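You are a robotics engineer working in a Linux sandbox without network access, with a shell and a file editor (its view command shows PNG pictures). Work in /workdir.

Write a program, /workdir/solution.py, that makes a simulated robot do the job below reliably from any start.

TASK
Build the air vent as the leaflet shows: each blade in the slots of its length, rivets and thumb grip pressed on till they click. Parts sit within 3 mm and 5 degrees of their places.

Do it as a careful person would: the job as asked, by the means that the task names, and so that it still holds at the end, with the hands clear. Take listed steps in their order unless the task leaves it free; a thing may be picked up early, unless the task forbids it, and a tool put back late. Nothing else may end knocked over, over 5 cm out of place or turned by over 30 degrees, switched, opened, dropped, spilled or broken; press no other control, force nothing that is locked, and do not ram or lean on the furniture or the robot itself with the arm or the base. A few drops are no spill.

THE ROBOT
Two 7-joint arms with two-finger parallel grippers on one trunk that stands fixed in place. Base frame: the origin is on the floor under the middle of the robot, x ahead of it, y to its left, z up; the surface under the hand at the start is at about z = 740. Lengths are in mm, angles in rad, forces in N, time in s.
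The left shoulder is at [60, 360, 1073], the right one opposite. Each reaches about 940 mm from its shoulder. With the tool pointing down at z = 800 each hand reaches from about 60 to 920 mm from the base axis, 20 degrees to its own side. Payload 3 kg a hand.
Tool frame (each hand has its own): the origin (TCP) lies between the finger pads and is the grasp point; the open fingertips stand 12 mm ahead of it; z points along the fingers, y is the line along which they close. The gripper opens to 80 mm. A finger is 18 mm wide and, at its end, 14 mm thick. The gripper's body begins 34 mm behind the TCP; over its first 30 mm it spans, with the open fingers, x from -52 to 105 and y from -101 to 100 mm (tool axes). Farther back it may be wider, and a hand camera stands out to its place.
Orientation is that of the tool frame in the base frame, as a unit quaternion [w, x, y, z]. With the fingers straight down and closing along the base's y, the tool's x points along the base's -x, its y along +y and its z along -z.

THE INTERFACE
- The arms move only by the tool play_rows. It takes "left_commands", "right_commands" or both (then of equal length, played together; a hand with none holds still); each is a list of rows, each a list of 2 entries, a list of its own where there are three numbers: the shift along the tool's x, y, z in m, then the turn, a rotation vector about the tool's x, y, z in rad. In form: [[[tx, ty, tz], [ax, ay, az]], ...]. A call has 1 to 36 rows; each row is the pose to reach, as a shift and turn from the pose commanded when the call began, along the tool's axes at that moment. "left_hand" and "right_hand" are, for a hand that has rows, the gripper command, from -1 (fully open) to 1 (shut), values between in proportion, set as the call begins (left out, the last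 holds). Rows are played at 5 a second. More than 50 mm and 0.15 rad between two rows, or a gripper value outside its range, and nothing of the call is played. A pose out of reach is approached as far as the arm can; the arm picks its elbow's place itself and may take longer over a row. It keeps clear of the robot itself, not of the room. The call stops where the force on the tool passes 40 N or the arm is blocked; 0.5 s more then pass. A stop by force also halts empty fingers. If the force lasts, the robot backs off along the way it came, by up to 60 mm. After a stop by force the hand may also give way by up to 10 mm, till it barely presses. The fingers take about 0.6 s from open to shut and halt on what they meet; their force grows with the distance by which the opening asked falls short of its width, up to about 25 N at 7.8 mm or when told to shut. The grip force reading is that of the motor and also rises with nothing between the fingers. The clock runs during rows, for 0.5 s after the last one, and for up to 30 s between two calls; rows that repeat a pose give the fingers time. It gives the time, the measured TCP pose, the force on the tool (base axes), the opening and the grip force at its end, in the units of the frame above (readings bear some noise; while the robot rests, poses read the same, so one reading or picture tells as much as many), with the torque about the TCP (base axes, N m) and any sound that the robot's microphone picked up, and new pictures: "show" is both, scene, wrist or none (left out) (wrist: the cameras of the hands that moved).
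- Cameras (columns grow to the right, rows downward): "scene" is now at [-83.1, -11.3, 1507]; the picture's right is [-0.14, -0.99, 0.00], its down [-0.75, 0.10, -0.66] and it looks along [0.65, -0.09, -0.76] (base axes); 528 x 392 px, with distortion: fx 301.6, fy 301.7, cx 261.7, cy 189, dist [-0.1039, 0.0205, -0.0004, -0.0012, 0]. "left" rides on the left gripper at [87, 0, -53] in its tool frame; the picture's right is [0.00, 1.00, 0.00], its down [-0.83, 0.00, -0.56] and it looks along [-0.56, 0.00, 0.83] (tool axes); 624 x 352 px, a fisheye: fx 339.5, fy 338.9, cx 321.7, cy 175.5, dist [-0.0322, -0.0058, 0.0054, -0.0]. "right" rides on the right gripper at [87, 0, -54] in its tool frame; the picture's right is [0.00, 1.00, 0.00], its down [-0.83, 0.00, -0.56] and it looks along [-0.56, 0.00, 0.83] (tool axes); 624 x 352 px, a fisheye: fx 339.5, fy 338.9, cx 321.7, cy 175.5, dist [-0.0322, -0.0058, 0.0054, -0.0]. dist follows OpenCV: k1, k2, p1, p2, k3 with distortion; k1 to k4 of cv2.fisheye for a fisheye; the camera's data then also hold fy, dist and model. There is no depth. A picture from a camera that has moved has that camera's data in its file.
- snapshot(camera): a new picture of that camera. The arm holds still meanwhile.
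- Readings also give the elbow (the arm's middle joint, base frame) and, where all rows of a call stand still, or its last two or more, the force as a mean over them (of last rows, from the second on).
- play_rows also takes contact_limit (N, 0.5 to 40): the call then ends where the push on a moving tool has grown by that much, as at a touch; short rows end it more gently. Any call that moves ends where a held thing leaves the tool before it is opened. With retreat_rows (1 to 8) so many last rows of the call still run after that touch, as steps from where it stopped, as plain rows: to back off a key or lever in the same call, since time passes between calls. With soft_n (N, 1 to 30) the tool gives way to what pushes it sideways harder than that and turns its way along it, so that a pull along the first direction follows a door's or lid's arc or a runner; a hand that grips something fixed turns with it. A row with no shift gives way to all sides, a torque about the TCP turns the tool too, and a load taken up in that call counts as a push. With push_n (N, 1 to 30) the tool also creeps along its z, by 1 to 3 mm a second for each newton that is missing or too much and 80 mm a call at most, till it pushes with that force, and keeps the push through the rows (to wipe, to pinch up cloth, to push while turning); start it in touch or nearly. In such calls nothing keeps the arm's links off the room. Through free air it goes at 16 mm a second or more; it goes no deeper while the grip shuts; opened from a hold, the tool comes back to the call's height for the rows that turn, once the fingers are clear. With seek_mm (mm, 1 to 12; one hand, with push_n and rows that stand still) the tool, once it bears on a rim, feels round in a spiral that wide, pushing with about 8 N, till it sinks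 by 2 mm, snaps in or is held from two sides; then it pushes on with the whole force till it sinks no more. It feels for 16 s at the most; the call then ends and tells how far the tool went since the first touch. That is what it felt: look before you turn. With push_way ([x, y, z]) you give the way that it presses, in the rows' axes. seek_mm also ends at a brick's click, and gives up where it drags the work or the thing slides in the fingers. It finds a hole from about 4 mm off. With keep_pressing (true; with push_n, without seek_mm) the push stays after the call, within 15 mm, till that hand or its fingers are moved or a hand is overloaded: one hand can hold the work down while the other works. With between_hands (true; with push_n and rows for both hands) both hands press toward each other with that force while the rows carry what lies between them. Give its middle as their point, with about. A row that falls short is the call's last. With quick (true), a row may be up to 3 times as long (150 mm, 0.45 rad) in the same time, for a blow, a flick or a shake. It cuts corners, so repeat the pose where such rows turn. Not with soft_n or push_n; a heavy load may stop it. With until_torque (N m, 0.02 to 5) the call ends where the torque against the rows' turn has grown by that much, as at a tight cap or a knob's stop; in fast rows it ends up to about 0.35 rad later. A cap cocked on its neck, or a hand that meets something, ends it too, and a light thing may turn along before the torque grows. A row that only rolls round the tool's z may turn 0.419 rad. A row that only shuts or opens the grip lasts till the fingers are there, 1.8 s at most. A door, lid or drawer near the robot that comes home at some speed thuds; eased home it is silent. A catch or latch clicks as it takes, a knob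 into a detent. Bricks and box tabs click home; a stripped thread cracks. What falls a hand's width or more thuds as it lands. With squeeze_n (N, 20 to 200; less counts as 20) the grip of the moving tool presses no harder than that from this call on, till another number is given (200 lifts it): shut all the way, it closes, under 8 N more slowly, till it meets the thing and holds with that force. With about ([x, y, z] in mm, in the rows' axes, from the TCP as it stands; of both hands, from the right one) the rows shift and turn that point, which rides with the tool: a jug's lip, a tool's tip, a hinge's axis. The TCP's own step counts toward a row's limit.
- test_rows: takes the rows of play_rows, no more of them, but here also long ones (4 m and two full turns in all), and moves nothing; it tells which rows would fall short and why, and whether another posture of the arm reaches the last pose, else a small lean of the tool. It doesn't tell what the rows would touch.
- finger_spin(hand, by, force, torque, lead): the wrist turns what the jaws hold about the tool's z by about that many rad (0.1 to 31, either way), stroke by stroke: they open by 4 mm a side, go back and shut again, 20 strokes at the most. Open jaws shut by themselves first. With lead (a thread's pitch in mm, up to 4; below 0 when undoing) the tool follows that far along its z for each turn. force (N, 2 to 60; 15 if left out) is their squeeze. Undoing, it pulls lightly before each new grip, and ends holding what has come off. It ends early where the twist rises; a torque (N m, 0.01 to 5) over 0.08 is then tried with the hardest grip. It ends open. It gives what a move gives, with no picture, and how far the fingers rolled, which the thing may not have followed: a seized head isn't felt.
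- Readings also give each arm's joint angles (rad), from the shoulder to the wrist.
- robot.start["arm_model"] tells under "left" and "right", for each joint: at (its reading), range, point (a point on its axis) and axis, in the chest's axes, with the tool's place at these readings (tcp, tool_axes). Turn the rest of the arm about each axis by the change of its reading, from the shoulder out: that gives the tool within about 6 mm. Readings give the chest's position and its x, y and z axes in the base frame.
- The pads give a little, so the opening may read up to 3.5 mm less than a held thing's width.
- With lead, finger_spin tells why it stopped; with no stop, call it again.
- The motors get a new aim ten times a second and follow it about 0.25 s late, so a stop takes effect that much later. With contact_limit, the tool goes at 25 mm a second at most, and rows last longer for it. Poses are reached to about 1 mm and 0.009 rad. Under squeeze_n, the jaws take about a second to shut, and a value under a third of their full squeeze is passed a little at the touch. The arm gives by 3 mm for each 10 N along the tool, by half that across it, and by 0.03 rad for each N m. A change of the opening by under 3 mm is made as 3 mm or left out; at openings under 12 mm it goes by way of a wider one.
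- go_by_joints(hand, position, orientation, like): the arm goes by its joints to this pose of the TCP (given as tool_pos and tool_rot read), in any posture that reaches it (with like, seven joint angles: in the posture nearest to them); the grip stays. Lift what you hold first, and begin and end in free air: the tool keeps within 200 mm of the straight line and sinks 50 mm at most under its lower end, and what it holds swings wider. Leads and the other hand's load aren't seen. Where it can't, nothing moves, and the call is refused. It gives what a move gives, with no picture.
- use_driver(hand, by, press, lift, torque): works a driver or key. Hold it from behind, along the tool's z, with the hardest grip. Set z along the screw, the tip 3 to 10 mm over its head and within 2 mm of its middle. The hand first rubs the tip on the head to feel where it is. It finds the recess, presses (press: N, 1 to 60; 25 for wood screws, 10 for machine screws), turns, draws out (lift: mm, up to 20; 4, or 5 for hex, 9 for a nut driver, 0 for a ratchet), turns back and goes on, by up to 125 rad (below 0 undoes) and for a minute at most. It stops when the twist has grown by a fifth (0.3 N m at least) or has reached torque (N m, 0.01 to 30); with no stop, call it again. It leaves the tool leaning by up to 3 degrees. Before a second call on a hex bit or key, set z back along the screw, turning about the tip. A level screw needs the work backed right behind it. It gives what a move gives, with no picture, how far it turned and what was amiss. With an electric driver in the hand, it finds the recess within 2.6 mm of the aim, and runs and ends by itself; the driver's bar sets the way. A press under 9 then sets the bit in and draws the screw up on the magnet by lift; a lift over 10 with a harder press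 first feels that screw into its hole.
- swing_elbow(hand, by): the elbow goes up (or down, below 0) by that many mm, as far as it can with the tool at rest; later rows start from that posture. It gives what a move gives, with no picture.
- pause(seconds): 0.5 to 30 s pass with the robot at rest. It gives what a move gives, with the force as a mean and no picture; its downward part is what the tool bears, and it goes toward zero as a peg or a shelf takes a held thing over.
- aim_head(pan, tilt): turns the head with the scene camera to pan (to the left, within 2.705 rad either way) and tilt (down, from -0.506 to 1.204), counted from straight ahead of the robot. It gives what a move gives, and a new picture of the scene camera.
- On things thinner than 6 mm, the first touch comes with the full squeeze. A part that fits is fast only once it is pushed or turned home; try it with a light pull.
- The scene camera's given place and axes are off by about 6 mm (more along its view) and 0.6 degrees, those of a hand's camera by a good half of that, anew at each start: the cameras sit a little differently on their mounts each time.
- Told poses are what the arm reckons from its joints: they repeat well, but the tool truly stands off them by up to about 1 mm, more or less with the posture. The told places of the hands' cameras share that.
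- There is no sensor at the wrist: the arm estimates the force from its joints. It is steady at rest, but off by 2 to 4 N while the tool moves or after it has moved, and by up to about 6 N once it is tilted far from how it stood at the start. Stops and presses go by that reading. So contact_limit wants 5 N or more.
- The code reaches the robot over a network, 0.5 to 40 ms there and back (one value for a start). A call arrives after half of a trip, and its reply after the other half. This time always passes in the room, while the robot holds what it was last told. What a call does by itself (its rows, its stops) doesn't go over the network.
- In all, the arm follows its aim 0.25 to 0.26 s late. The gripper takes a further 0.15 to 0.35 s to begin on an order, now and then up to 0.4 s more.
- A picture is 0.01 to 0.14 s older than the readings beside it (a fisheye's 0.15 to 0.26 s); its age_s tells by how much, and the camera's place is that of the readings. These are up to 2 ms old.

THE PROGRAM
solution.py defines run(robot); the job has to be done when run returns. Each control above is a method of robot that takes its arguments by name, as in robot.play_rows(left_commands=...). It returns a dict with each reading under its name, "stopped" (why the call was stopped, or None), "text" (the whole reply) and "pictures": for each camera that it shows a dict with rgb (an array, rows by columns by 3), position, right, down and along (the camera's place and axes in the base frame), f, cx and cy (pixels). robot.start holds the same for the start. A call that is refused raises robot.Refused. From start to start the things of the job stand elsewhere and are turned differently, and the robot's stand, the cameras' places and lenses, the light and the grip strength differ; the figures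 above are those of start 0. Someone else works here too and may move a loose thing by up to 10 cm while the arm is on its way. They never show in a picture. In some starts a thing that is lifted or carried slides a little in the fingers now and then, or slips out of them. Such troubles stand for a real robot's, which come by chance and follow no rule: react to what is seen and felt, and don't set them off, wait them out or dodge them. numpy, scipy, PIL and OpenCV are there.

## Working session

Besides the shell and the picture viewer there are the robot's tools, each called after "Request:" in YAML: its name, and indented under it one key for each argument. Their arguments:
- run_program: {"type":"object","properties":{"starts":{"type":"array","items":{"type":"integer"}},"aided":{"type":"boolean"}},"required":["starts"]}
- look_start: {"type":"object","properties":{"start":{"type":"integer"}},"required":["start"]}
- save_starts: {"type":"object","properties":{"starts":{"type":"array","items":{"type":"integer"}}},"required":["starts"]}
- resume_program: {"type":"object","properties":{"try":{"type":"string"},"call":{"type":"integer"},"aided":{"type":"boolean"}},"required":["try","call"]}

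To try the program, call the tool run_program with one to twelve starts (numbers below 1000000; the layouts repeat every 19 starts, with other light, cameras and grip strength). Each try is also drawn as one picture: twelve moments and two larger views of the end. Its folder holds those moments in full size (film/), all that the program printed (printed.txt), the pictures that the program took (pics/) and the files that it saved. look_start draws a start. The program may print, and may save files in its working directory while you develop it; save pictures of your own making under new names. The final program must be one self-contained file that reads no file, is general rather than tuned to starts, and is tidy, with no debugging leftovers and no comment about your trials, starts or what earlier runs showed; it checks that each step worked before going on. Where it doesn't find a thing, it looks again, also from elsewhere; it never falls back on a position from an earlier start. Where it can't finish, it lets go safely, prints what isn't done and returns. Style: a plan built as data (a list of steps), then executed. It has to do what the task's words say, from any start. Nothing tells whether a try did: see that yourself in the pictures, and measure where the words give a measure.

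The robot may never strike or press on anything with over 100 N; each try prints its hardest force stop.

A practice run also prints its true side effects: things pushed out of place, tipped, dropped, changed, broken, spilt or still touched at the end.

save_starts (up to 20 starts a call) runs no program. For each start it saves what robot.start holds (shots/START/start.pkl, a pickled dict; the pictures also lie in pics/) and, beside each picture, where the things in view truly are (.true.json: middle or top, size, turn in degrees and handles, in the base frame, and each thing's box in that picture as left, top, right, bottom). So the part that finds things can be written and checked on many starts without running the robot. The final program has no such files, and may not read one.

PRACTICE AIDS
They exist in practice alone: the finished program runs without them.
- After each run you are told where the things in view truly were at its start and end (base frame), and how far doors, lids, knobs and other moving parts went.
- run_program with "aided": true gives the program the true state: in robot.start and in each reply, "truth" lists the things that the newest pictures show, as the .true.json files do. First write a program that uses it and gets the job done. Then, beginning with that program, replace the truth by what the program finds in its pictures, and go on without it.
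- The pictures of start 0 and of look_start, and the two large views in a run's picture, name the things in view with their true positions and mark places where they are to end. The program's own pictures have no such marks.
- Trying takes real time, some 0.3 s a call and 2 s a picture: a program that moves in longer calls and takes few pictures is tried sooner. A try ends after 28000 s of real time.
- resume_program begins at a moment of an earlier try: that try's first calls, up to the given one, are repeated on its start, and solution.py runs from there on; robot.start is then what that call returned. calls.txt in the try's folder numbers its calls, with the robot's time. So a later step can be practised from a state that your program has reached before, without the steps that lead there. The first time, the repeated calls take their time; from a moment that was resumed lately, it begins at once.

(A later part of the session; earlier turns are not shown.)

```bash
cd /workdir && cat dev/src/65_eyes.py
```

```text
# ---------------------------------------------------------------- finding and measuring things

LOOSE = ((RAIL, 2), (GRIP, 1), (RIVET, 4))
IN_FINGERS = (1.5, 0.15, 0.7, 0.003, 0.7, 0.003)
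ARM_ERROR = (1, 1, 1, 0.003, 0.003, 0.003)
IN_SEAT = (0.5, 0.3, 0.2, 0.01, 0.002, 0.004)
SEEN = 0.45


def levelled(place, like):
    """place, but as high and as level as the pose like."""
    spin = place[:3, :3] @ like[:3, :3].T
    return flat(*place[:2, 3], like[2, 3], heading(spin[:, 0])) @ pose(axes=like[:3, :3])


class Eyes:
    """Looks through the hands' cameras and keeps the bench's things where they are seen."""

    def __init__(self, bench):
        self.bench = bench

    # -- taking views

    def look(self, hand):
        other = self.bench.other(hand)
        return hand.look([hand_blocks(other.opening).at(other.pose), other.links()])

    def viewpoints(self, hand, points, distance, pitch=-0.3, unlike=(), holder=None):
        """Costs, poses and postures from which the hand's camera sees the points, the best first.

        unlike lists views to differ from; holder is a hand whose load is to be seen from the side on its way down.
        """
        bench, other = self.bench, self.bench.other(hand)
        ways = np.array(list(itertools.product(np.arange(16) * np.pi / 8, (-0.55, -0.3, 0, 0.25, 0.5), (1, 1.25, 1.6))))
        tools = np.array([viewing_pose(points.mean(axis=0), distance * far, yaw, tilt) for yaw, tilt, far in ways])
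        joints, room = hand.arm.solve(tools)
        cameras = tools @ CAMERA_MOUNT
        cost = (np.abs(ways[:, 1] - pitch) + 2 * (ways[:, 2] - 1) + 0.08 * np.abs(joints - hand.joints).sum(axis=1)
                + 2 * np.maximum(0.3 - room, 0) + hand.strain(joints) / 2)
        for view in unlike:
            cost += 1.5 * np.maximum(tools[:, :3, 1] @ view.tool.pose[:3, 1], 0)
        swept = []
        if holder:
            cost += 3 * (1 - np.abs(cameras[:, :3, 2] @ holder.pose[:3, 1]))
            swept = [holder.body().at(shift(z=-HOVER)).grown(3)]
        screens = Blocks.join([*(thing.blocks for thing in bench.all(LEAFLET)), HAND_BODY.at(other.pose), other.links(),
                               *([HAND_BODY.at(lifted(holder.pose, -HOVER / 2))] if holder else [])])
        options = []
        for k in np.nonzero((room > 0.05) & (bench.gaps(hand, joints, tools, swept) > TRAVEL_GAP + 2))[0]:
            hidden = screens.hide(cameras[k, :3, 3], points).mean()
            if hidden < 0.5:
                options.append((cost[k] + 4 * hidden, tools[k], joints[k]))
        return sorted(options, key=lambda option: option[0])

    def post(self, hands, points, distance, **wishes):
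        """Sends the best placed of the hands to where it sees the points, and gives that hand."""
        options = [(*option, hand) for hand in hands for option in self.viewpoints(hand, points, distance, **wishes)[:4]]
        for _, tool, joints, hand in sorted(options, key=lambda option: option[0]):
            if self.bench.route(hand, tool, joints):
                self.bench.travel(hand, tool, joints)
                if hand.opening < WIDE_OPEN - 5:
                    hand.fingers(WIDE_OPEN)
                return hand
        return None

    def views_of(self, target, distance, count, hands=None, pitch=-0.3):
        """Views of a place from different sides."""
        hands = hands or self.bench.free_hands
        nearest = min(hands, key=lambda hand: np.linalg.norm(hand.arm.shoulder - target))
        if np.linalg.norm(self.bench.other(nearest).pose[:3, 3] - target) < 350:
            self.bench.park(self.bench.other(nearest))
        points, views = target + 12 * np.array([X + Z, Z - X, Y + Z, Z - Y]), []
        for _ in range(count):
            hand = (self.post([nearest], points, distance, pitch=pitch, unlike=views)
                    or self.post(hands, points, 1.5 * distance, pitch=pitch, unlike=views))
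            if not hand:
                raise Trouble('there is no place to look from')
            views.append(self.look(hand))
        return views

    def watcher(self, holder):
        """Posts the other hand where it sees the holder's load from the side; gives it, if there is such a place."""
        load = holder.load
        points = carry(lifted(load.pose, -HOVER / 2), load.kind.outline.points[::len(load.kind.outline.points) // 25])
        return self.post([self.bench.other(holder)], points, 160 + 0.6 * load.kind.size, pitch=0.25, holder=holder)

    def overview(self):
        """Views of the whole table."""
        views = []
        for hand in self.bench.free_hands:
            self.bench.park(self.bench.other(hand))
            for x, y, z, pitch in ((470, 0.8, 1080, 0.05), (450, 0.8, 1060, -0.4), (520, 0.15, 1060, -0.3)):
                try:
                    self.bench.travel(hand, tool_pose((x, y * hand.arm.shoulder[1], z), 0, pitch))
                except Trouble:
                    continue
                views.append(self.look(hand))
        return views

    # -- fitting things to views

    def sightings(self, thing, chain, views):
        bench = self.bench
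        others = [*bench.lying([thing]), *(hand.load.blocks for hand in bench.hands if hand.load not in (None, thing))]
        screens = [Blocks.join(others)] if others else []
        return [Sighting(view, thing.kind.outline, chain, thing.kind.blocks, [view.screens, *screens]) for view in views]

    def refine(self, thing, views, reach):
        """Fits a lying thing to the views, within reach of where it is thought to be; gives its sightings."""
        swing = min(1.4 * reach / thing.kind.size, 0.6)
        guess = Guess(thing.pose, (reach, reach, 0.25, 0.001, 0.001, swing))
        sightings = self.sightings(thing, (guess,), views)
        nearest = min(np.linalg.norm(view.camera[:3, 3] - guess.pose[:3, 3]) for view in views)
        step = max(reach / 8, nearest / 260)
        scan(sightings, guess, spots(reach, step), spots(reach, step), [0], [0], [0], spots(swing, step / thing.kind.size))
        fit(sightings, [guess])
        thing.put(levelled(guess.pose, guess.prior), thing.base)
        return sightings

    def spot(self, thing, views, places, reach):
        """Puts the thing at whichever of the places the views bear out best; tells whether they do."""
        before, results = thing.pose, []
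        for place in places:
            thing.put(place, thing.base)
            sightings = self.refine(thing, views, reach)
            results.append((merit(sightings), support(sightings), thing.pose))
        _, share, place = max(results, key=lambda result: result[0])
        thing.put(place if share > SEEN else before, thing.base)
        return share > SEEN

    def plan(self, views, leave=(), middle=None, reach=0, cell=2.5):
        """A plan of the table, or of a part of it, with the known things covered."""
        bench = self.bench
        low, high = bench.ends
        if middle is not None:
            low, high = np.maximum(low, middle[:2] - reach), np.minimum(high, middle[:2] + reach)
        screens = [*(thing.blocks.grown(6) for thing in bench.all(LEAFLET)),
                   *(hand.load.blocks for hand in bench.hands if hand.load)]
        plan = Plan(views, low, high, cell, Blocks.join(screens) if screens else None)
        for blocks in bench.lying(leave):
            plan.cover(blocks.grown(4))
        return plan

    def inspect(self, thing):
        """Looks closely where the thing is thought to be, for any way that it may lie; tells whether it is there."""
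        kind, middle = thing.kind, thing.pose[:3, 3]
        views = self.views_of(middle, 140 + kind.size, 3 if kind is GRIP else 2, pitch=0 if kind is GRIP else -0.3)
        plan = self.plan(views, self.bench.family(thing), middle, kind.size + 45, 1.0 if kind.size < 30 else 2.5)
        finds = [plan.find(kind, rest) for rest in kind.rests]
        places = [place for score, place in finds if score > max(0.25, max(score for score, _ in finds) - 0.25)]
        if kind not in (FRAME, RACK, RAIL, RIVET):
            places += [pose(place[:3, 3]) @ HALF_TURN @ pose(axes=place[:3, :3]) for place in places]
        before = thing.pose
        thing.sure = self.spot(thing, views, [before, *places], 3 + kind.size / 20)
        if thing.sure and apart(before, thing.pose)[0] > 5:
            thing.put(thing.pose, None)
        for other in self.bench.things:
            if other is not thing and other.base is None and other.kind is not LEAFLET and other.blocks.gap(thing.blocks) < 30:
                self.spot(other, views, [other.pose], 6)
        return thing.sure

    def locate(self, thing):
        """Finds a lying thing: where it was, else round about, else anywhere on the table."""
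        before, base = thing.pose, thing.base
        if self.inspect(thing):
            return
        for reach in (130 + thing.kind.size, 2000):
            views = self.overview() if reach > 1000 else self.views_of(before[:3, 3], 330, 2)
            doubtful = [other for other in self.bench.all(thing.kind) if not other.sure]
            plan = self.plan(views, [*self.bench.family(thing), *doubtful], before[:3, 3], reach)
            for _ in range(3):
                score, place = max((plan.find(thing.kind, rest) for rest in thing.kind.rests), key=lambda find: find[0])
                if score < 0.3:
                    break
                thing.put(place, None)
                if self.inspect(thing):
                    return
                thing.put(before, base)
                plan.cover(thing.kind.blocks.at(place).grown(8))
        raise Trouble(f'the {thing.kind.name} is nowhere to be seen')

    def fit_load(self, holder, tool, views):
        """A guess at how the holder's load lies in its fingers, with its sightings; tool is the guess at the hand."""
        load, size = holder.load, holder.load.kind.size
        local = Guess(inverse(holder.grasp.tool), np.divide(IN_FINGERS, (1, 1, 1, 1, size, 1)))
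        sightings = self.sightings(load, (tool, local), views)
        if any(view.chain[1] is not holder.mount for view in views):
            search(sightings, local, spots(8, 1.1), [0], spots(9, 1.1), [0], spots(min(0.6, 18 / size), 1.2 / size), [0])
            holder.grasp = replace(holder.grasp, tool=inverse(local.prior))
        return local, sightings

    @staticmethod
    def note_load(load, local, sightings):
        load.sure = support(sightings) > SEEN
        if not load.sure:
            raise Trouble(f'the {load.kind.name} does not show in the fingers as it should')
        load.local = local.pose

    def fit_frame(self, views):
        """A guess at the frame, with its sightings."""
        frame = self.bench.frame
        frame.sure = self.spot(frame, views, [frame.pose], 3)
        if not frame.sure:
            raise Trouble('the frame is not where it was')
        guess = Guess(frame.pose, (3, 3, 1, 0.003, 0.003, 0.03))
        sightings = self.sightings(frame, (guess,), views)
        fit(sightings, [guess, *(view.tool for view in views[1:])], (2.5, 1.5))
        return guess, sightings

    def gauge_load(self, holder, views):
        """The pose of the holder's load, as the other hand sees it in its views."""
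        tool = Guess(holder.pose, ARM_ERROR)
        local, sightings = self.fit_load(holder, tool, views)
        fit(sightings, [local, tool])
        self.note_load(holder.load, local, sightings)
        return tool.pose @ local.pose

    def gauge_seat(self, holder, watcher, anchor):
        """Measures the holder's load; gives the pose of the anchor, which is the frame or a part in it."""
        views = [self.look(hand) for hand in (holder, watcher) if hand]
        frame, sightings = self.fit_frame(views)
        local, held = self.fit_load(holder, views[0].tool, views)
        chain = (frame,)
        if anchor.base:
            chain += (Guess(anchor.local), Guess(np.eye(4), IN_SEAT))
            sightings += self.sightings(anchor, chain, views)
        fit(sightings + held, [*chain, local, *(view.tool for view in views[1:])])
        self.note_load(holder.load, local, held)
        return placed(chain)

    def misfit(self, part, seat, views):
        """How far a part that was let go is from its seat in the frame; it is put where it is seen."""
        frame, _ = self.fit_frame(views)
        lever = max(part.kind.size, 50)
        offset = Guess(np.eye(4), (0.4, 0.4, 0.5, 0.02, 0.4 / lever, 0.005))
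        seen = self.sightings(part, (frame, Guess(seat), offset), views)
        search(seen, offset, spots(0.5, 0.5), spots(0.5, 0.5), np.arange(0, 10, 0.7), [0], spots(6, 1) / lever, [0])
        if support(seen) < SEEN:
            return np.inf
        part.local = seat @ offset.pose
        corners = part.kind.blocks.corners().reshape(-1, 3)
        return np.linalg.norm(carry(offset.pose, corners) - corners, axis=1).max()

    # -- getting to know the table

    def chart_room(self, views):
        """Finds the walls and the leaflets."""
        bench = self.bench
        low, high = Plan(views, (160, -1100), (1300, 900), 5).table_ends()
        bench.room, bench.ends = walls(*(high - 8)), (low + 6, high - 10)
        plan = Plan(views, *bench.ends, 4)
        bench.things = [thing for thing in bench.things if thing.kind is not LEAFLET]
        foot, before = Blocks.of(((4, -208, 0), (24, 208, 0))), Blocks.of(((-14, -228, 0), (6, 228, 0)))
        for _ in range(2):
            score, place = plan.match('pale', foot, before, spots(0.25, 0.02))
            if score > 0.6:
                guess = Guess(place @ LEAFLET.rests[0], (FREE, FREE, 1, FIRM, FIRM, FREE))
                sightings = [Sighting(view, LEAFLET.outline, (guess,), screens=[view.screens]) for view in views]
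                scan(sightings, guess, spots(8, 1.5), spots(24, 2), [0], [0], [0], spots(0.02, 0.01))
                fit(sightings, [guess], (5, 3, 2))
                bench.things.append(Thing(LEAFLET, guess.pose))
                plan.cover(LEAFLET.blocks.at(guess.pose).grown(10))

    def chart(self, plan, wanted):
        """Adds the best finds of the plan till there are so many things of each kind."""
        for kind, count in wanted:
            while len(self.bench.all(kind)) < count:
                score, place = plan.find(kind, kind.rests[0])
                if score < 0.4:
                    break
                self.bench.things.append(Thing(kind, place))
                plan.cover(kind.blocks.at(place).grown(40 if kind is RACK else 8))

    def calibrate(self, hand, views):
        """Finds how the camera truly sits, from the hand's open fingers and, if that is known, the frame."""
        fingers = finger_outline(hand.opening)
        offset, told = Guess(np.eye(4), (FREE,) * 6), Guess(hand.told_mount)
        hand.mount.pose = told.pose
        scan([Sighting(view, fingers.at(inverse(told.pose)), (view.tool, told, offset)) for view in views[:2]], offset,
             spots(7, 0.6), spots(7, 0.6), spots(13, 1.0), [0], [0], [0])
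        hand.mount.pose = told.pose @ inverse(offset.pose)
        sightings, free = [Sighting(view, fingers, (view.tool,)) for view in views], [hand.mount]
        for frame in self.bench.all(FRAME):
            self.refine(frame, views, 9)
            guess = Guess(frame.pose, (FREE, FREE, 0.3, FIRM, FIRM, FREE))
            sightings += self.sightings(frame, (guess,), views)
            free += [guess, *(view.tool for view in views)]
        fit(sightings, free, (5, 3.5, 2.5, 1.5, 1.5))
        return support(sightings)

    def survey(self):
        """Calibrates the cameras and charts the room and the things."""
        bench = self.bench
        bench.things, bench.clutter = [thing for thing in bench.things if thing.kind is LEAFLET], []
        views = self.overview()
        for hand in bench.hands:
            self.calibrate(hand, [view for view in views if view.chain[1] is hand.mount])
        self.chart_room(views)
        self.chart(self.plan(views, cell=4), ((FRAME, 1), (RACK, 1), (STAND, 1)))
        if not bench.all(FRAME):
            raise Trouble('the frame is nowhere to be seen')
        for hand in bench.hands[::-1]:
            bench.park(bench.other(hand))
            if self.calibrate(hand, self.views_of(bench.frame.pose[:3, 3], 240, 3, [hand])) < 0.6:
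                raise Trouble(f'the {hand.side} camera\'s pictures do not fit the frame')
        bench.frame.sure = True
        self.chart_room(views)
        bench.things = [thing for thing in bench.things if thing.kind in (LEAFLET, FRAME)]
        plan = self.plan(views)
        self.chart(plan, ((RACK, 1), (STAND, 1)))
        bench.clutter = plan.clutter()
        for blocks in bench.clutter:
            plan.cover(blocks.grown(5))
        self.chart(plan, LOOSE)
        if not bench.all(RACK):
            raise Trouble('the blade rack is nowhere to be seen')

    def sort_blades(self):
        """Tells the blades in the rack apart by where their ends show."""
        (rack,), kinds = self.bench.all(RACK), list(BLADES.values())
        self.bench.things = [thing for thing in self.bench.things if thing.kind not in kinds]
        blades = [Thing(kinds[-1], shift(0, row, 18), rack, sure=True) for row in RACK_ROWS]
        self.bench.things += blades
        views = self.views_of(rack.pose[:3, 3], 220, 4)
        rack.sure = self.spot(rack, views, [rack.pose], 7)
        if not rack.sure:
            self.locate(rack)
            raise Trouble('the blade rack was not where it had been')
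        scores = np.zeros((len(blades), len(kinds)))
        for (i, blade), (k, kind) in itertools.product(enumerate(blades), enumerate(kinds)):
            ends = kind.outline.only((np.abs(kind.outline.points[:, 0]) > kind.size - 11.5))
            guess = Guess(blade.local, (3, 1, 1, FIRM, FIRM, FIRM))
            sightings = [Sighting(seen.view, ends, (Guess(rack.pose), guess), kind.blocks, seen.screens)
                         for seen in self.sightings(blade, (), views)]
            scores[i, k] = scan(sightings, guess, spots(2, 0.5), spots(0.8, 0.4), [0], [0], [0], [0])
        for i, k in zip(*linear_sum_assignment(-scores)):
            blades[i].kind = kinds[k]
        self.scores = scores
        if sum(kinds[row.argmax()] is blade.kind for row, blade in zip(scores, blades)) < len(blades) - 1:
            raise Trouble('the blades\' lengths do not show clearly')
```

```bash
cd /workdir && cat dev/src/40_sight.py; cat dev/rp.py
```

```text
# ---------------------------------------------------------------- seeing

FREE, FIRM = 1e3, 1e-4
TABLE_COLOUR = np.array([26, 42, 34], np.float32)
COLOURS = ('table', 'pale', 'wood', 'red', 'black')


def ramp(value, low, high):
    return np.clip((value - low) / (high - low), 0, 1)


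class Guess:
    """A pose and how far it may be off: along and about the axes that it is given in."""

    def __init__(self, value, spread=(FIRM,) * 6):
        self.pose = self.prior = value
        self.spread = np.array(spread, float)

    def move(self, step):
        self.pose = pose(self.pose[:3, 3] + step[:3], Rotation.from_rotvec(step[3:]).as_matrix() @ self.pose[:3, :3])

    def offset(self):
        return np.r_[self.pose[:3, 3] - self.prior[:3, 3],
                     Rotation.from_matrix(self.pose[:3, :3] @ self.prior[:3, :3].T).as_rotvec()]


def placed(chain):
    return functools.reduce(np.matmul, (guess.pose for guess in chain), np.eye(4))


class View:
    """A picture of a hand's camera, with the tool pose that it was taken from and the blocks that ride in it."""

    def __init__(self, picture, tool, mount, screens):
        self.rgb = np.asarray(picture['rgb'])
        self.smooth = cv2.GaussianBlur(self.rgb.astype(np.float32), (0, 0), 0.65)
        self.focal = np.array([picture['f'], picture['fy']])
        self.middle = np.array([picture['cx'], picture['cy']])
        self.bend = np.r_[1, picture['dist']][::-1]
        self.tool = Guess(tool, (0.4, 0.4, 0.4, 0.0015, 0.0015, 0.0015))
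        self.chain = (self.tool, mount)
        self.screens = screens

    @property
    def camera(self):
        return placed(self.chain)

    def pixels(self, points):
        local = carry(inverse(self.camera), points)
        radius = np.hypot(local[..., 0], local[..., 1]) + 1e-9
        angle = np.minimum(np.arctan2(radius, local[..., 2]), 1.3)
        return local[..., :2] * (angle * np.polyval(self.bend, angle ** 2) / radius)[..., None] * self.focal + self.middle

    def holds(self, pixels, border=4):
        return np.all((pixels > border) & (pixels < np.array(self.rgb.shape[1::-1]) - 1 - border), axis=-1)

    def sample(self, image, pixels):
        grid = pixels.astype(np.float32).reshape(len(pixels), -1, 2)
        values = cv2.remap(image, grid, None, cv2.INTER_LINEAR, borderMode=cv2.BORDER_REPLICATE)
        return values.reshape(*pixels.shape[:-1], -1)

    def across(self, points, along, outward):
        """The pixels of edge points, and the edges' outward normals in the picture."""
        pixels = self.pixels(points)
        normals = unit(self.pixels(points + 0.1 * along) - pixels)[..., ::-1] * (-1, 1)
        side = ((self.pixels(points + 0.1 * outward) - pixels) * normals).sum(axis=-1, keepdims=True)
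        return pixels, np.where(side < 0, -normals, normals)

    def slopes(self):
        """The picture's gradients along columns and rows, as shares of its brightness."""
        soft = cv2.GaussianBlur(self.smooth, (0, 0), 0.9)
        level = soft.mean(axis=2, keepdims=True) + 20
        return [np.ascontiguousarray(np.gradient(soft, axis=axis) / level) for axis in (1, 0)]

    def colours(self):
        """How much each pixel looks like each of the COLOURS, judged against the green of the table."""
        r, g, b = self.smooth.transpose(2, 0, 1)
        green = (g > 1.25 * r) & (g > b) & (g < 110) & (g > 12)
        even = self.smooth * (TABLE_COLOUR / np.median(self.smooth[green], axis=0) if green.any() else 1)
        near = [cv2.resize(cv2.GaussianBlur(image.astype(np.float32)[::4, ::4], (0, 0), 7), green.shape[::-1])
                for image in (even[..., 1] * green / TABLE_COLOUR[1], green)]
        r, g, b = even.transpose(2, 0, 1) * (near[1] + 0.02) / (near[0] + 0.02) + 1
        warmth, greenness = (r - b) / (r + b), (g - r) / (g + r)
        return np.stack([ramp(greenness, 0.03, 0.09) * ramp(g, 110, 85) * ramp(g, 16, 24) * ramp(g - b, -8, -2),
                         ramp(np.minimum(r, b), 46, 70) * ramp(np.abs(warmth), 0.24, 0.16),
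                         ramp(warmth, 0.14, 0.28) * ramp(r / g, 1.8, 1.55) * ramp(r, 22, 36),
                         ramp(r / g, 1.5, 1.8) * ramp(r, 22, 40),
                         np.maximum(ramp(g, 32, 22), ramp(greenness, 0.13, 0.06) * ramp(g, 80, 60)) * ramp(warmth, 0.3, 0.2)],
                        axis=-1).astype(np.float32)


class Sighting:
    """An outline in a view; chain places it, blocks are its own body and screens the other things in the way."""

    def __init__(self, view, outline, chain, blocks=None, screens=()):
        self.view, self.outline, self.chain, self.blocks, self.screens = view, outline, chain, blocks, list(screens)
        self.shown = self.found = self.marks = self.normals = self.strong = None

    def showing(self, own=True):
        """The part of the outline that the camera should see."""
        here, eye = placed(self.chain), self.view.camera[:3, 3]
        outline = self.outline.only(self.view.holds(self.view.pixels(carry(here, self.outline.points))))
        if own:
            outline = outline.only(outline.turned_to(carry(inverse(here), eye)))
        for screens in self.screens + ([self.blocks.grown(-0.45).at(here)] if own and self.blocks else []):
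            outline = outline.only(~screens.hide(eye, carry(here, outline.points)))
        return outline

    def measure(self, reach):
        """Finds each point's edge in the picture, within reach pixels."""
        self.shown = self.showing()
        if not len(self.shown.points):
            self.found = self.strong = np.zeros(0, bool)
            self.marks = self.normals = np.zeros((0, 2))
            return
        outline = self.shown.at(placed(self.chain))
        pixels, self.normals = self.view.across(outline.points, outline.along, outline.outward())
        spots = np.arange(-reach - 1, reach + 1.01, 0.25)
        grid = pixels[:, None] + spots[:, None] * self.normals[:, None]
        sideways = self.normals[:, None, ::-1] * (-1, 1)
        colours = np.mean([self.view.sample(self.view.smooth, grid + k * sideways) for k in (-1.2, 0, 1.2)], axis=0)
        fall, spots = colours[:, :-4] - colours[:, 4:], spots[2:-2]
        steep = np.where(outline.bright[:, None], fall.mean(axis=2), np.sqrt((fall ** 2).mean(axis=2)))
        share = steep / (colours[:, 2:-2].mean(axis=2) + 20)
        peaks = (steep[:, 1:-1] >= steep[:, :-2]) & (steep[:, 1:-1] > steep[:, 2:]) & (share[:, 1:-1] > 0.045)
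        worth = peaks * np.tanh(share[:, 1:-1] / 0.15) * np.exp(-0.5 * (spots[1:-1] / reach) ** 2)
        best, rows = worth.argmax(axis=1) + 1, np.arange(len(pixels))
        before, top, after = (steep[rows, best + k] for k in (-1, 0, 1))
        spot = spots[best] + 0.25 * np.clip(0.5 * (before - after) / (before - 2 * top + after - 1e-9), -1, 1)
        self.found, self.marks = worth.max(axis=1) > 0, pixels + spot[:, None] * self.normals
        self.strong = ramp(share[rows, best], 0.03, 0.09)

    def misses(self):
        points = carry(placed(self.chain), self.shown.points[self.found])
        return ((self.view.pixels(points) - self.marks[self.found]) * self.normals[self.found]).sum(axis=1)

    def borne_out(self):
        """How many of the points lie on clear edges of the picture."""
        distance = np.linalg.norm(carry(placed(self.chain), self.shown.points[self.found]) - self.view.camera[:3, 3], axis=1)
        return (self.strong[self.found] * (np.abs(self.misses()) < 0.8 + 70 / distance)).sum()

    def slopes(self, free):
        """How the misses change with each of the free guesses."""
        points = carry(placed(self.chain), self.shown.points[self.found])
        pixels = self.view.pixels(points)
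        pull = np.stack([((self.view.pixels(points + 0.01 * axis) - pixels) * self.normals[self.found]).sum(axis=1)
                         for axis in (X, Y, Z)], axis=1) / 0.01
        slopes = np.zeros((len(points), len(free), 6))
        for sign, chain in ((1, self.chain), (-1, self.view.chain)):
            for k, guess in enumerate(chain):
                if guess in free:
                    axes, middle = placed(chain[:k])[:3, :3], placed(chain[:k + 1])[:3, 3]
                    slopes[:, free.index(guess)] += sign * np.hstack([pull @ axes, np.cross(points - middle, pull) @ axes])
        return slopes.reshape(len(points), 6 * len(free))

    def agreement(self, poses):
        """How well the picture's edges bear out each of these poses of the chain's last guess."""
        poses = placed(self.chain[:-1]) @ poses
        rolls = np.ptp(poses[:, :3, :3], axis=0).max() > 0.5
        outline = self.showing(own=not rolls)
        outline = outline.only(np.random.default_rng(0).permutation(len(outline.points))[:700 if rolls else 220])
        if len(outline.points) < 8:
            return np.zeros(len(poses))
        scores = []
        for batch in np.array_split(poses, len(poses) // 500 + 1):
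            axes, middles = batch[:, :3, :3], batch[:, None, :3, 3]
            pixels, normals = self.view.across(outline.points @ axes.swapaxes(1, 2) + middles,
                                               outline.along @ axes.swapaxes(1, 2), outline.outward() @ axes.swapaxes(1, 2))
            rise = sum(self.view.sample(slope, pixels) * normals[..., k, None] for k, slope in enumerate(self.view.slopes))
            share = np.where(outline.bright, -rise.mean(axis=2), np.sqrt((rise ** 2).mean(axis=2)))
            shows = outline.turned_to(((self.view.camera[:3, 3] - middles) @ axes)[:, 0]) if rolls else np.ones(share.shape)
            scores.append((np.tanh(share / 0.15) * shows * self.view.holds(pixels)).sum(axis=1) / (shows.sum(axis=1) + 5))
        return np.concatenate(scores)


def tally(sightings):
    """How many points of the outlines lie on edges of the pictures, and how many should."""
    return sum(s.borne_out() for s in sightings), sum(len(s.found) for s in sightings)


def support(sightings):
    """The share of the outlines that lies on edges of the pictures."""
    borne_out, shown = tally(sightings)
    return borne_out / max(shown, 12)


def merit(sightings):
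    """Points of the outlines that lie on edges of the pictures, less those that do not."""
    borne_out, shown = tally(sightings)
    return 2 * borne_out - shown


def fit(sightings, free, reaches=(3.5, 2.5, 1.5, 1.5)):
    """Moves the free guesses till the outlines lie on the pictures' edges."""
    trust = np.concatenate([guess.spread for guess in free]) ** -2.0
    for reach in reaches:
        for sighting in sightings:
            sighting.measure(reach)
        for _ in range(3):
            misses = np.concatenate([sighting.misses() for sighting in sightings])
            slopes = np.vstack([sighting.slopes(free) for sighting in sightings])
            weighted = slopes.T / (1 + (misses / (0.35 * reach)) ** 2)
            offsets = np.concatenate([guess.offset() for guess in free])
            steps = np.linalg.solve(weighted @ slopes + np.diag(trust), -weighted @ misses - trust * offsets)
            for guess, step in zip(free, steps.reshape(-1, 6)):
                guess.move(step)


def spots(reach, step):
    return np.arange(-np.floor(reach / step), np.floor(reach / step) + 1) * step


def scan(sightings, guess, *ranges):
    """Moves the guess to the best of a grid of steps, with one range of values for each of its six ways."""
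    steps = np.stack(np.meshgrid(*ranges, indexing='ij'), axis=-1).reshape(-1, 6).astype(float)
    poses = np.tile(guess.pose, (len(steps), 1, 1))
    poses[:, :3, 3] += steps[:, :3]
    poses[:, :3, :3] = Rotation.from_rotvec(steps[:, 3:]).as_matrix() @ guess.pose[:3, :3]
    scores = np.mean([sighting.agreement(poses) for sighting in sightings], axis=0)
    scores -= 0.004 * ((steps / (np.abs(steps).max(axis=0) + FIRM)) ** 2).sum(axis=1)
    guess.pose = poses[scores.argmax()]
    return scores.max()


def search(sightings, guess, *ranges):
    """Fits the guess where it is, unless a scan of the ranges finds a place that the pictures bear out far better."""
    start = guess.pose
    scan(sightings, guess, *ranges)
    guess.prior = found = guess.pose
    fit(sightings, [guess])
    there, guess.prior, guess.pose = tally(sightings), start, start
    fit(sightings, [guess])
    here = tally(sightings)
    if there[0] - here[0] > 0.12 * max(there[1], here[1]):
        guess.prior = guess.pose = found
        fit(sightings, [guess])
        guess.prior = guess.pose


class Plan:
    """The table from above between two corners, pieced together from views; rows run along x."""

    def __init__(self, views, low, high, cell=2.5, screens=None):
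        self.low, self.cell = np.array(low[:2], float), cell
        lines = [np.arange(a, b, cell) for a, b in zip(self.low, high)]
        self.points = np.stack(np.meshgrid(*lines, [TABLE + 7], indexing='ij'), axis=-1)[:, :, 0]
        best = np.zeros(self.points.shape[:2])
        self.colours = np.zeros((*best.shape, len(COLOURS)), np.float32)
        coarse = self.points[::2, ::2]
        for view in views:
            eye, pixels = view.camera[:3, 3], view.pixels(self.points)
            blocks = Blocks.join([view.screens.grown(3), screens] if screens else [view.screens.grown(3)])
            hidden = np.float32(blocks.hide(eye, coarse.reshape(-1, 3))).reshape(coarse.shape[:2])
            merit = view.holds(pixels) * (cv2.resize(hidden, best.shape[::-1]) == 0) / np.linalg.norm(self.points - eye, axis=-1)
            self.colours[merit > best] = view.sample(view.colours, pixels)[merit > best]
            best = np.maximum(best, merit)
        self.open = best > 0

    def footprint(self, blocks, low, shape):
        image = np.zeros(shape, np.uint8)
        for corners in blocks.corners():
            cells = np.round((corners[:, 1::-1] - low[::-1]) / self.cell * 16).astype(np.int32)
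            cv2.fillConvexPoly(image, cv2.convexHull(cells), 1, shift=4)
        return image > 0

    def cover(self, blocks):
        self.open &= ~self.footprint(blocks, self.low, self.open.shape)

    def layer(self, colour):
        return self.colours[..., COLOURS.index(colour)] * self.open

    def match(self, colour, inside, around, yaws):
        """The best place for a shape of that colour with none of it around: its score (up to 1) and pose."""
        layer = self.layer(colour)
        if colour == 'wood':
            layer = cv2.morphologyEx(layer, cv2.MORPH_CLOSE, np.ones((round(18 / self.cell) | 1,) * 2))
        layer = np.where(self.open, layer, 0.1).astype(np.float32)
        half = int(np.linalg.norm(Blocks.join([inside, around]).corners()[..., :2], axis=-1).max() / self.cell) + 1
        best = (-1.0, np.eye(4))
        for yaw in yaws:
            core, near, ring = (self.footprint(blocks.at(turn(Z, yaw)), np.full(2, -half * self.cell), (2 * half + 1,) * 2)
                                for blocks in (inside, inside.grown(3), around))
            ring &= ~near
            scores = cv2.filter2D(layer, -1, np.float32(core / core.sum() - 1.5 * ring / ring.sum()),
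                                  borderType=cv2.BORDER_CONSTANT)
            cell = np.unravel_index(scores.argmax(), scores.shape)
            best = max(best, (scores[cell], flat(*self.points[cell][:2], 0, yaw)), key=lambda entry: entry[0])
        return best

    def find(self, kind, rest):
        """The best place for such a thing that lies so."""
        blocks = kind.blocks.at(rest)
        yaws = np.linspace(0, 2 * np.pi, int(max(24, kind.size)), endpoint=False)
        score, place = self.match(kind.colour, blocks, blocks.grown(9), yaws if kind in (FRAME, RIVET) else yaws[yaws < np.pi])
        return score, place @ rest

    def table_ends(self):
        """The low and high corner of what shows as table."""
        table = self.layer('table') > 0.5
        xs, ys = self.points[table.sum(axis=1) * self.cell > 90, 0, 0], self.points[0, table.sum(axis=0) * self.cell > 90, 1]
        return np.array([xs[0], ys[0]]), np.array([xs[-1], ys[-1]])

    def clutter(self, area=9000, height=45):
        """Blocks round the large patches that are neither table nor covered."""
        patches = cv2.morphologyEx(np.uint8(self.open & (self.layer('table') < 0.5)), cv2.MORPH_OPEN, np.ones((3, 3)))
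        count, labels, stats, _ = cv2.connectedComponentsWithStats(patches)
        found = [self.points[labels == k] for k in range(1, count) if stats[k, cv2.CC_STAT_AREA] * self.cell ** 2 > area]
        return [Blocks.of(((*p.min(axis=0)[:2], TABLE), (*p.max(axis=0)[:2], TABLE + height), 4)) for p in found]


"""replay a recorded run from a saved state with the present library; capture sightings at each support() call"""
from dv import *
import io
class Stop(BaseException): pass
class Replay:
    class Refused(Exception): pass
    def __init__(s,run,n,stop):
        s.cs=calls(run); s.start=s.cs[0][2]; s.n=n; s.stop=stop
        l=open(f'/workdir/runs/{run}/log.txt').readline().split(); s.off=int(l[0]) if l[1]=='BEGIN' else 0
    def __getattr__(s,name):
        def call(**kw):
            if s.n>=s.stop or s.n+1-s.off>=len(s.cs): raise Stop()
            s.n+=1; n,k,rep=s.cs[s.n-s.off]
            if n!=name: print('DIVERGED at',s.n,name,'recorded',n); raise Stop()
            if isinstance(rep,str): raise s.Refused(rep)
            return rep
        return call
def fixtures(robot):
    kinds = [FRAME, RAIL, RIVET, GRIP, RACK, STAND, LEAFLET, *BLADES.values()]
    return {'robot': robot, **{f'k{i}': k for i, k in enumerate(kinds)}, **{f'g{i}.{j}': g for i, k in enumerate(kinds) for j, g in enumerate(k.grasps)},
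            **{f'f{i}': f for i, f in enumerate(FITTINGS)}, **{c.__name__: c for c in (Builder, Bench, Eyes, Hand, Arm, Thing, Guess, Blocks, Grasp)}}
def state(run,n,robot):
    class Loader(pickle.Unpickler):
        def persistent_load(s,k): return fixtures(robot)[k]
    b,i=Loader(open(f'/workdir/runs/{run}/state_{n:04d}.pkl','rb')).load()
    for h in b.bench.hands: h.__dict__.setdefault('setbacks',[]); h.__dict__.setdefault('bound_for',None)
    return b,i
def replay(run,stop,begin=None,k=2,pad=25):
    """returns builder and list of (call, support, [overlay images], sightings) since the last state at or before begin"""
    ns=sorted(int(f[-8:-4]) for f in glob.glob(f'/workdir/runs/{run}/state_*.pkl')); ns=[n for n in ns if n<=(stop-1 if begin is None else begin)]
    robot=Replay(run,ns[-1] if ns else 0,stop); got=[]; plain=lib.support
    def sup(S):
        v=plain(S); vs=list({id(s.view):s.view for s in S}.values())
        got.append((robot.n,v,[overlay([s for s in S if s.view is w],k,pad=pad) for w in vs],S)); return v
    lib.support=sup
    try:
        if ns: b,i=state(run,ns[-1],robot); plan=PLAN[3+i:]
        else: b=Builder(robot); plan=PLAN
        for t,a,args in plan: carry_out(b,a,args)
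    except Stop: pass
    lib.support=plain
    return b,got
def show(ims,f='pics/a.png',h=420,width=1600):
    ims=[cv2.resize(i,None,fx=min(h/i.shape[0],width/2/i.shape[1]),fy=min(h/i.shape[0],width/2/i.shape[1]),interpolation=cv2.INTER_AREA) for i in ims]
    rows=[[]]
    for i in ims:
        if sum(j.shape[1]+4 for j in rows[-1])+i.shape[1]>width: rows.append([])
        rows[-1].append(i)
    W=max(sum(j.shape[1]+4 for j in r) for r in rows); out=[]
    for r in rows:
        o=np.zeros((max(j.shape[0] for j in r)+4,W,3),np.uint8); x=0
        for j in r: o[:j.shape[0],x:x+j.shape[1]]=j; x+=j.shape[1]+4
        out.append(o)
    save(np.vstack(out),'/workdir/'+f)
def readings(run,a,b,side):
    r=Replay(run,0,0)
    for i in range(a,b+1):
        n,kw,rep=r.cs[i-r.off]
        if isinstance(rep,dict) and f'{side}_width' in rep: print(i,n[:5],kw.get(f'{side}_hand',''),len(kw.get(f'{side}_commands',[])),rep[f'{side}_tool_pos'],rep[f'{side}_width'],rep[f'{side}_gripper_force'],rep[f'{side}_ft_force'],rep['time_s'])
def fits(run,stop,begin=None):
    """builder and list of (sightings, free) of each fit"""
    out=[]; plain=lib.fit
    def f(S,free,*a): plain(S,free,*a); out.append((S,free))
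    lib.fit=f
    try: b,_=replay(run,stop,begin,k=1)
    finally: lib.fit=plain
    return b,out
def zoom(S,P,half=(25,25),k=8,g=0.65):
    v=S[0].view; im=overlay(S,k,crop=False,g=g)[::-1,::-1]; c=v.pixels(np.asarray(P,float))
    im=cv2.copyMakeBorder(im,*[100*k]*4,cv2.BORDER_CONSTANT); x,y=(int(c[i]+100-half[i])*k for i in (0,1))
    return im[y:y+2*half[1]*k,x:x+2*half[0]*k][::-1,::-1]
```

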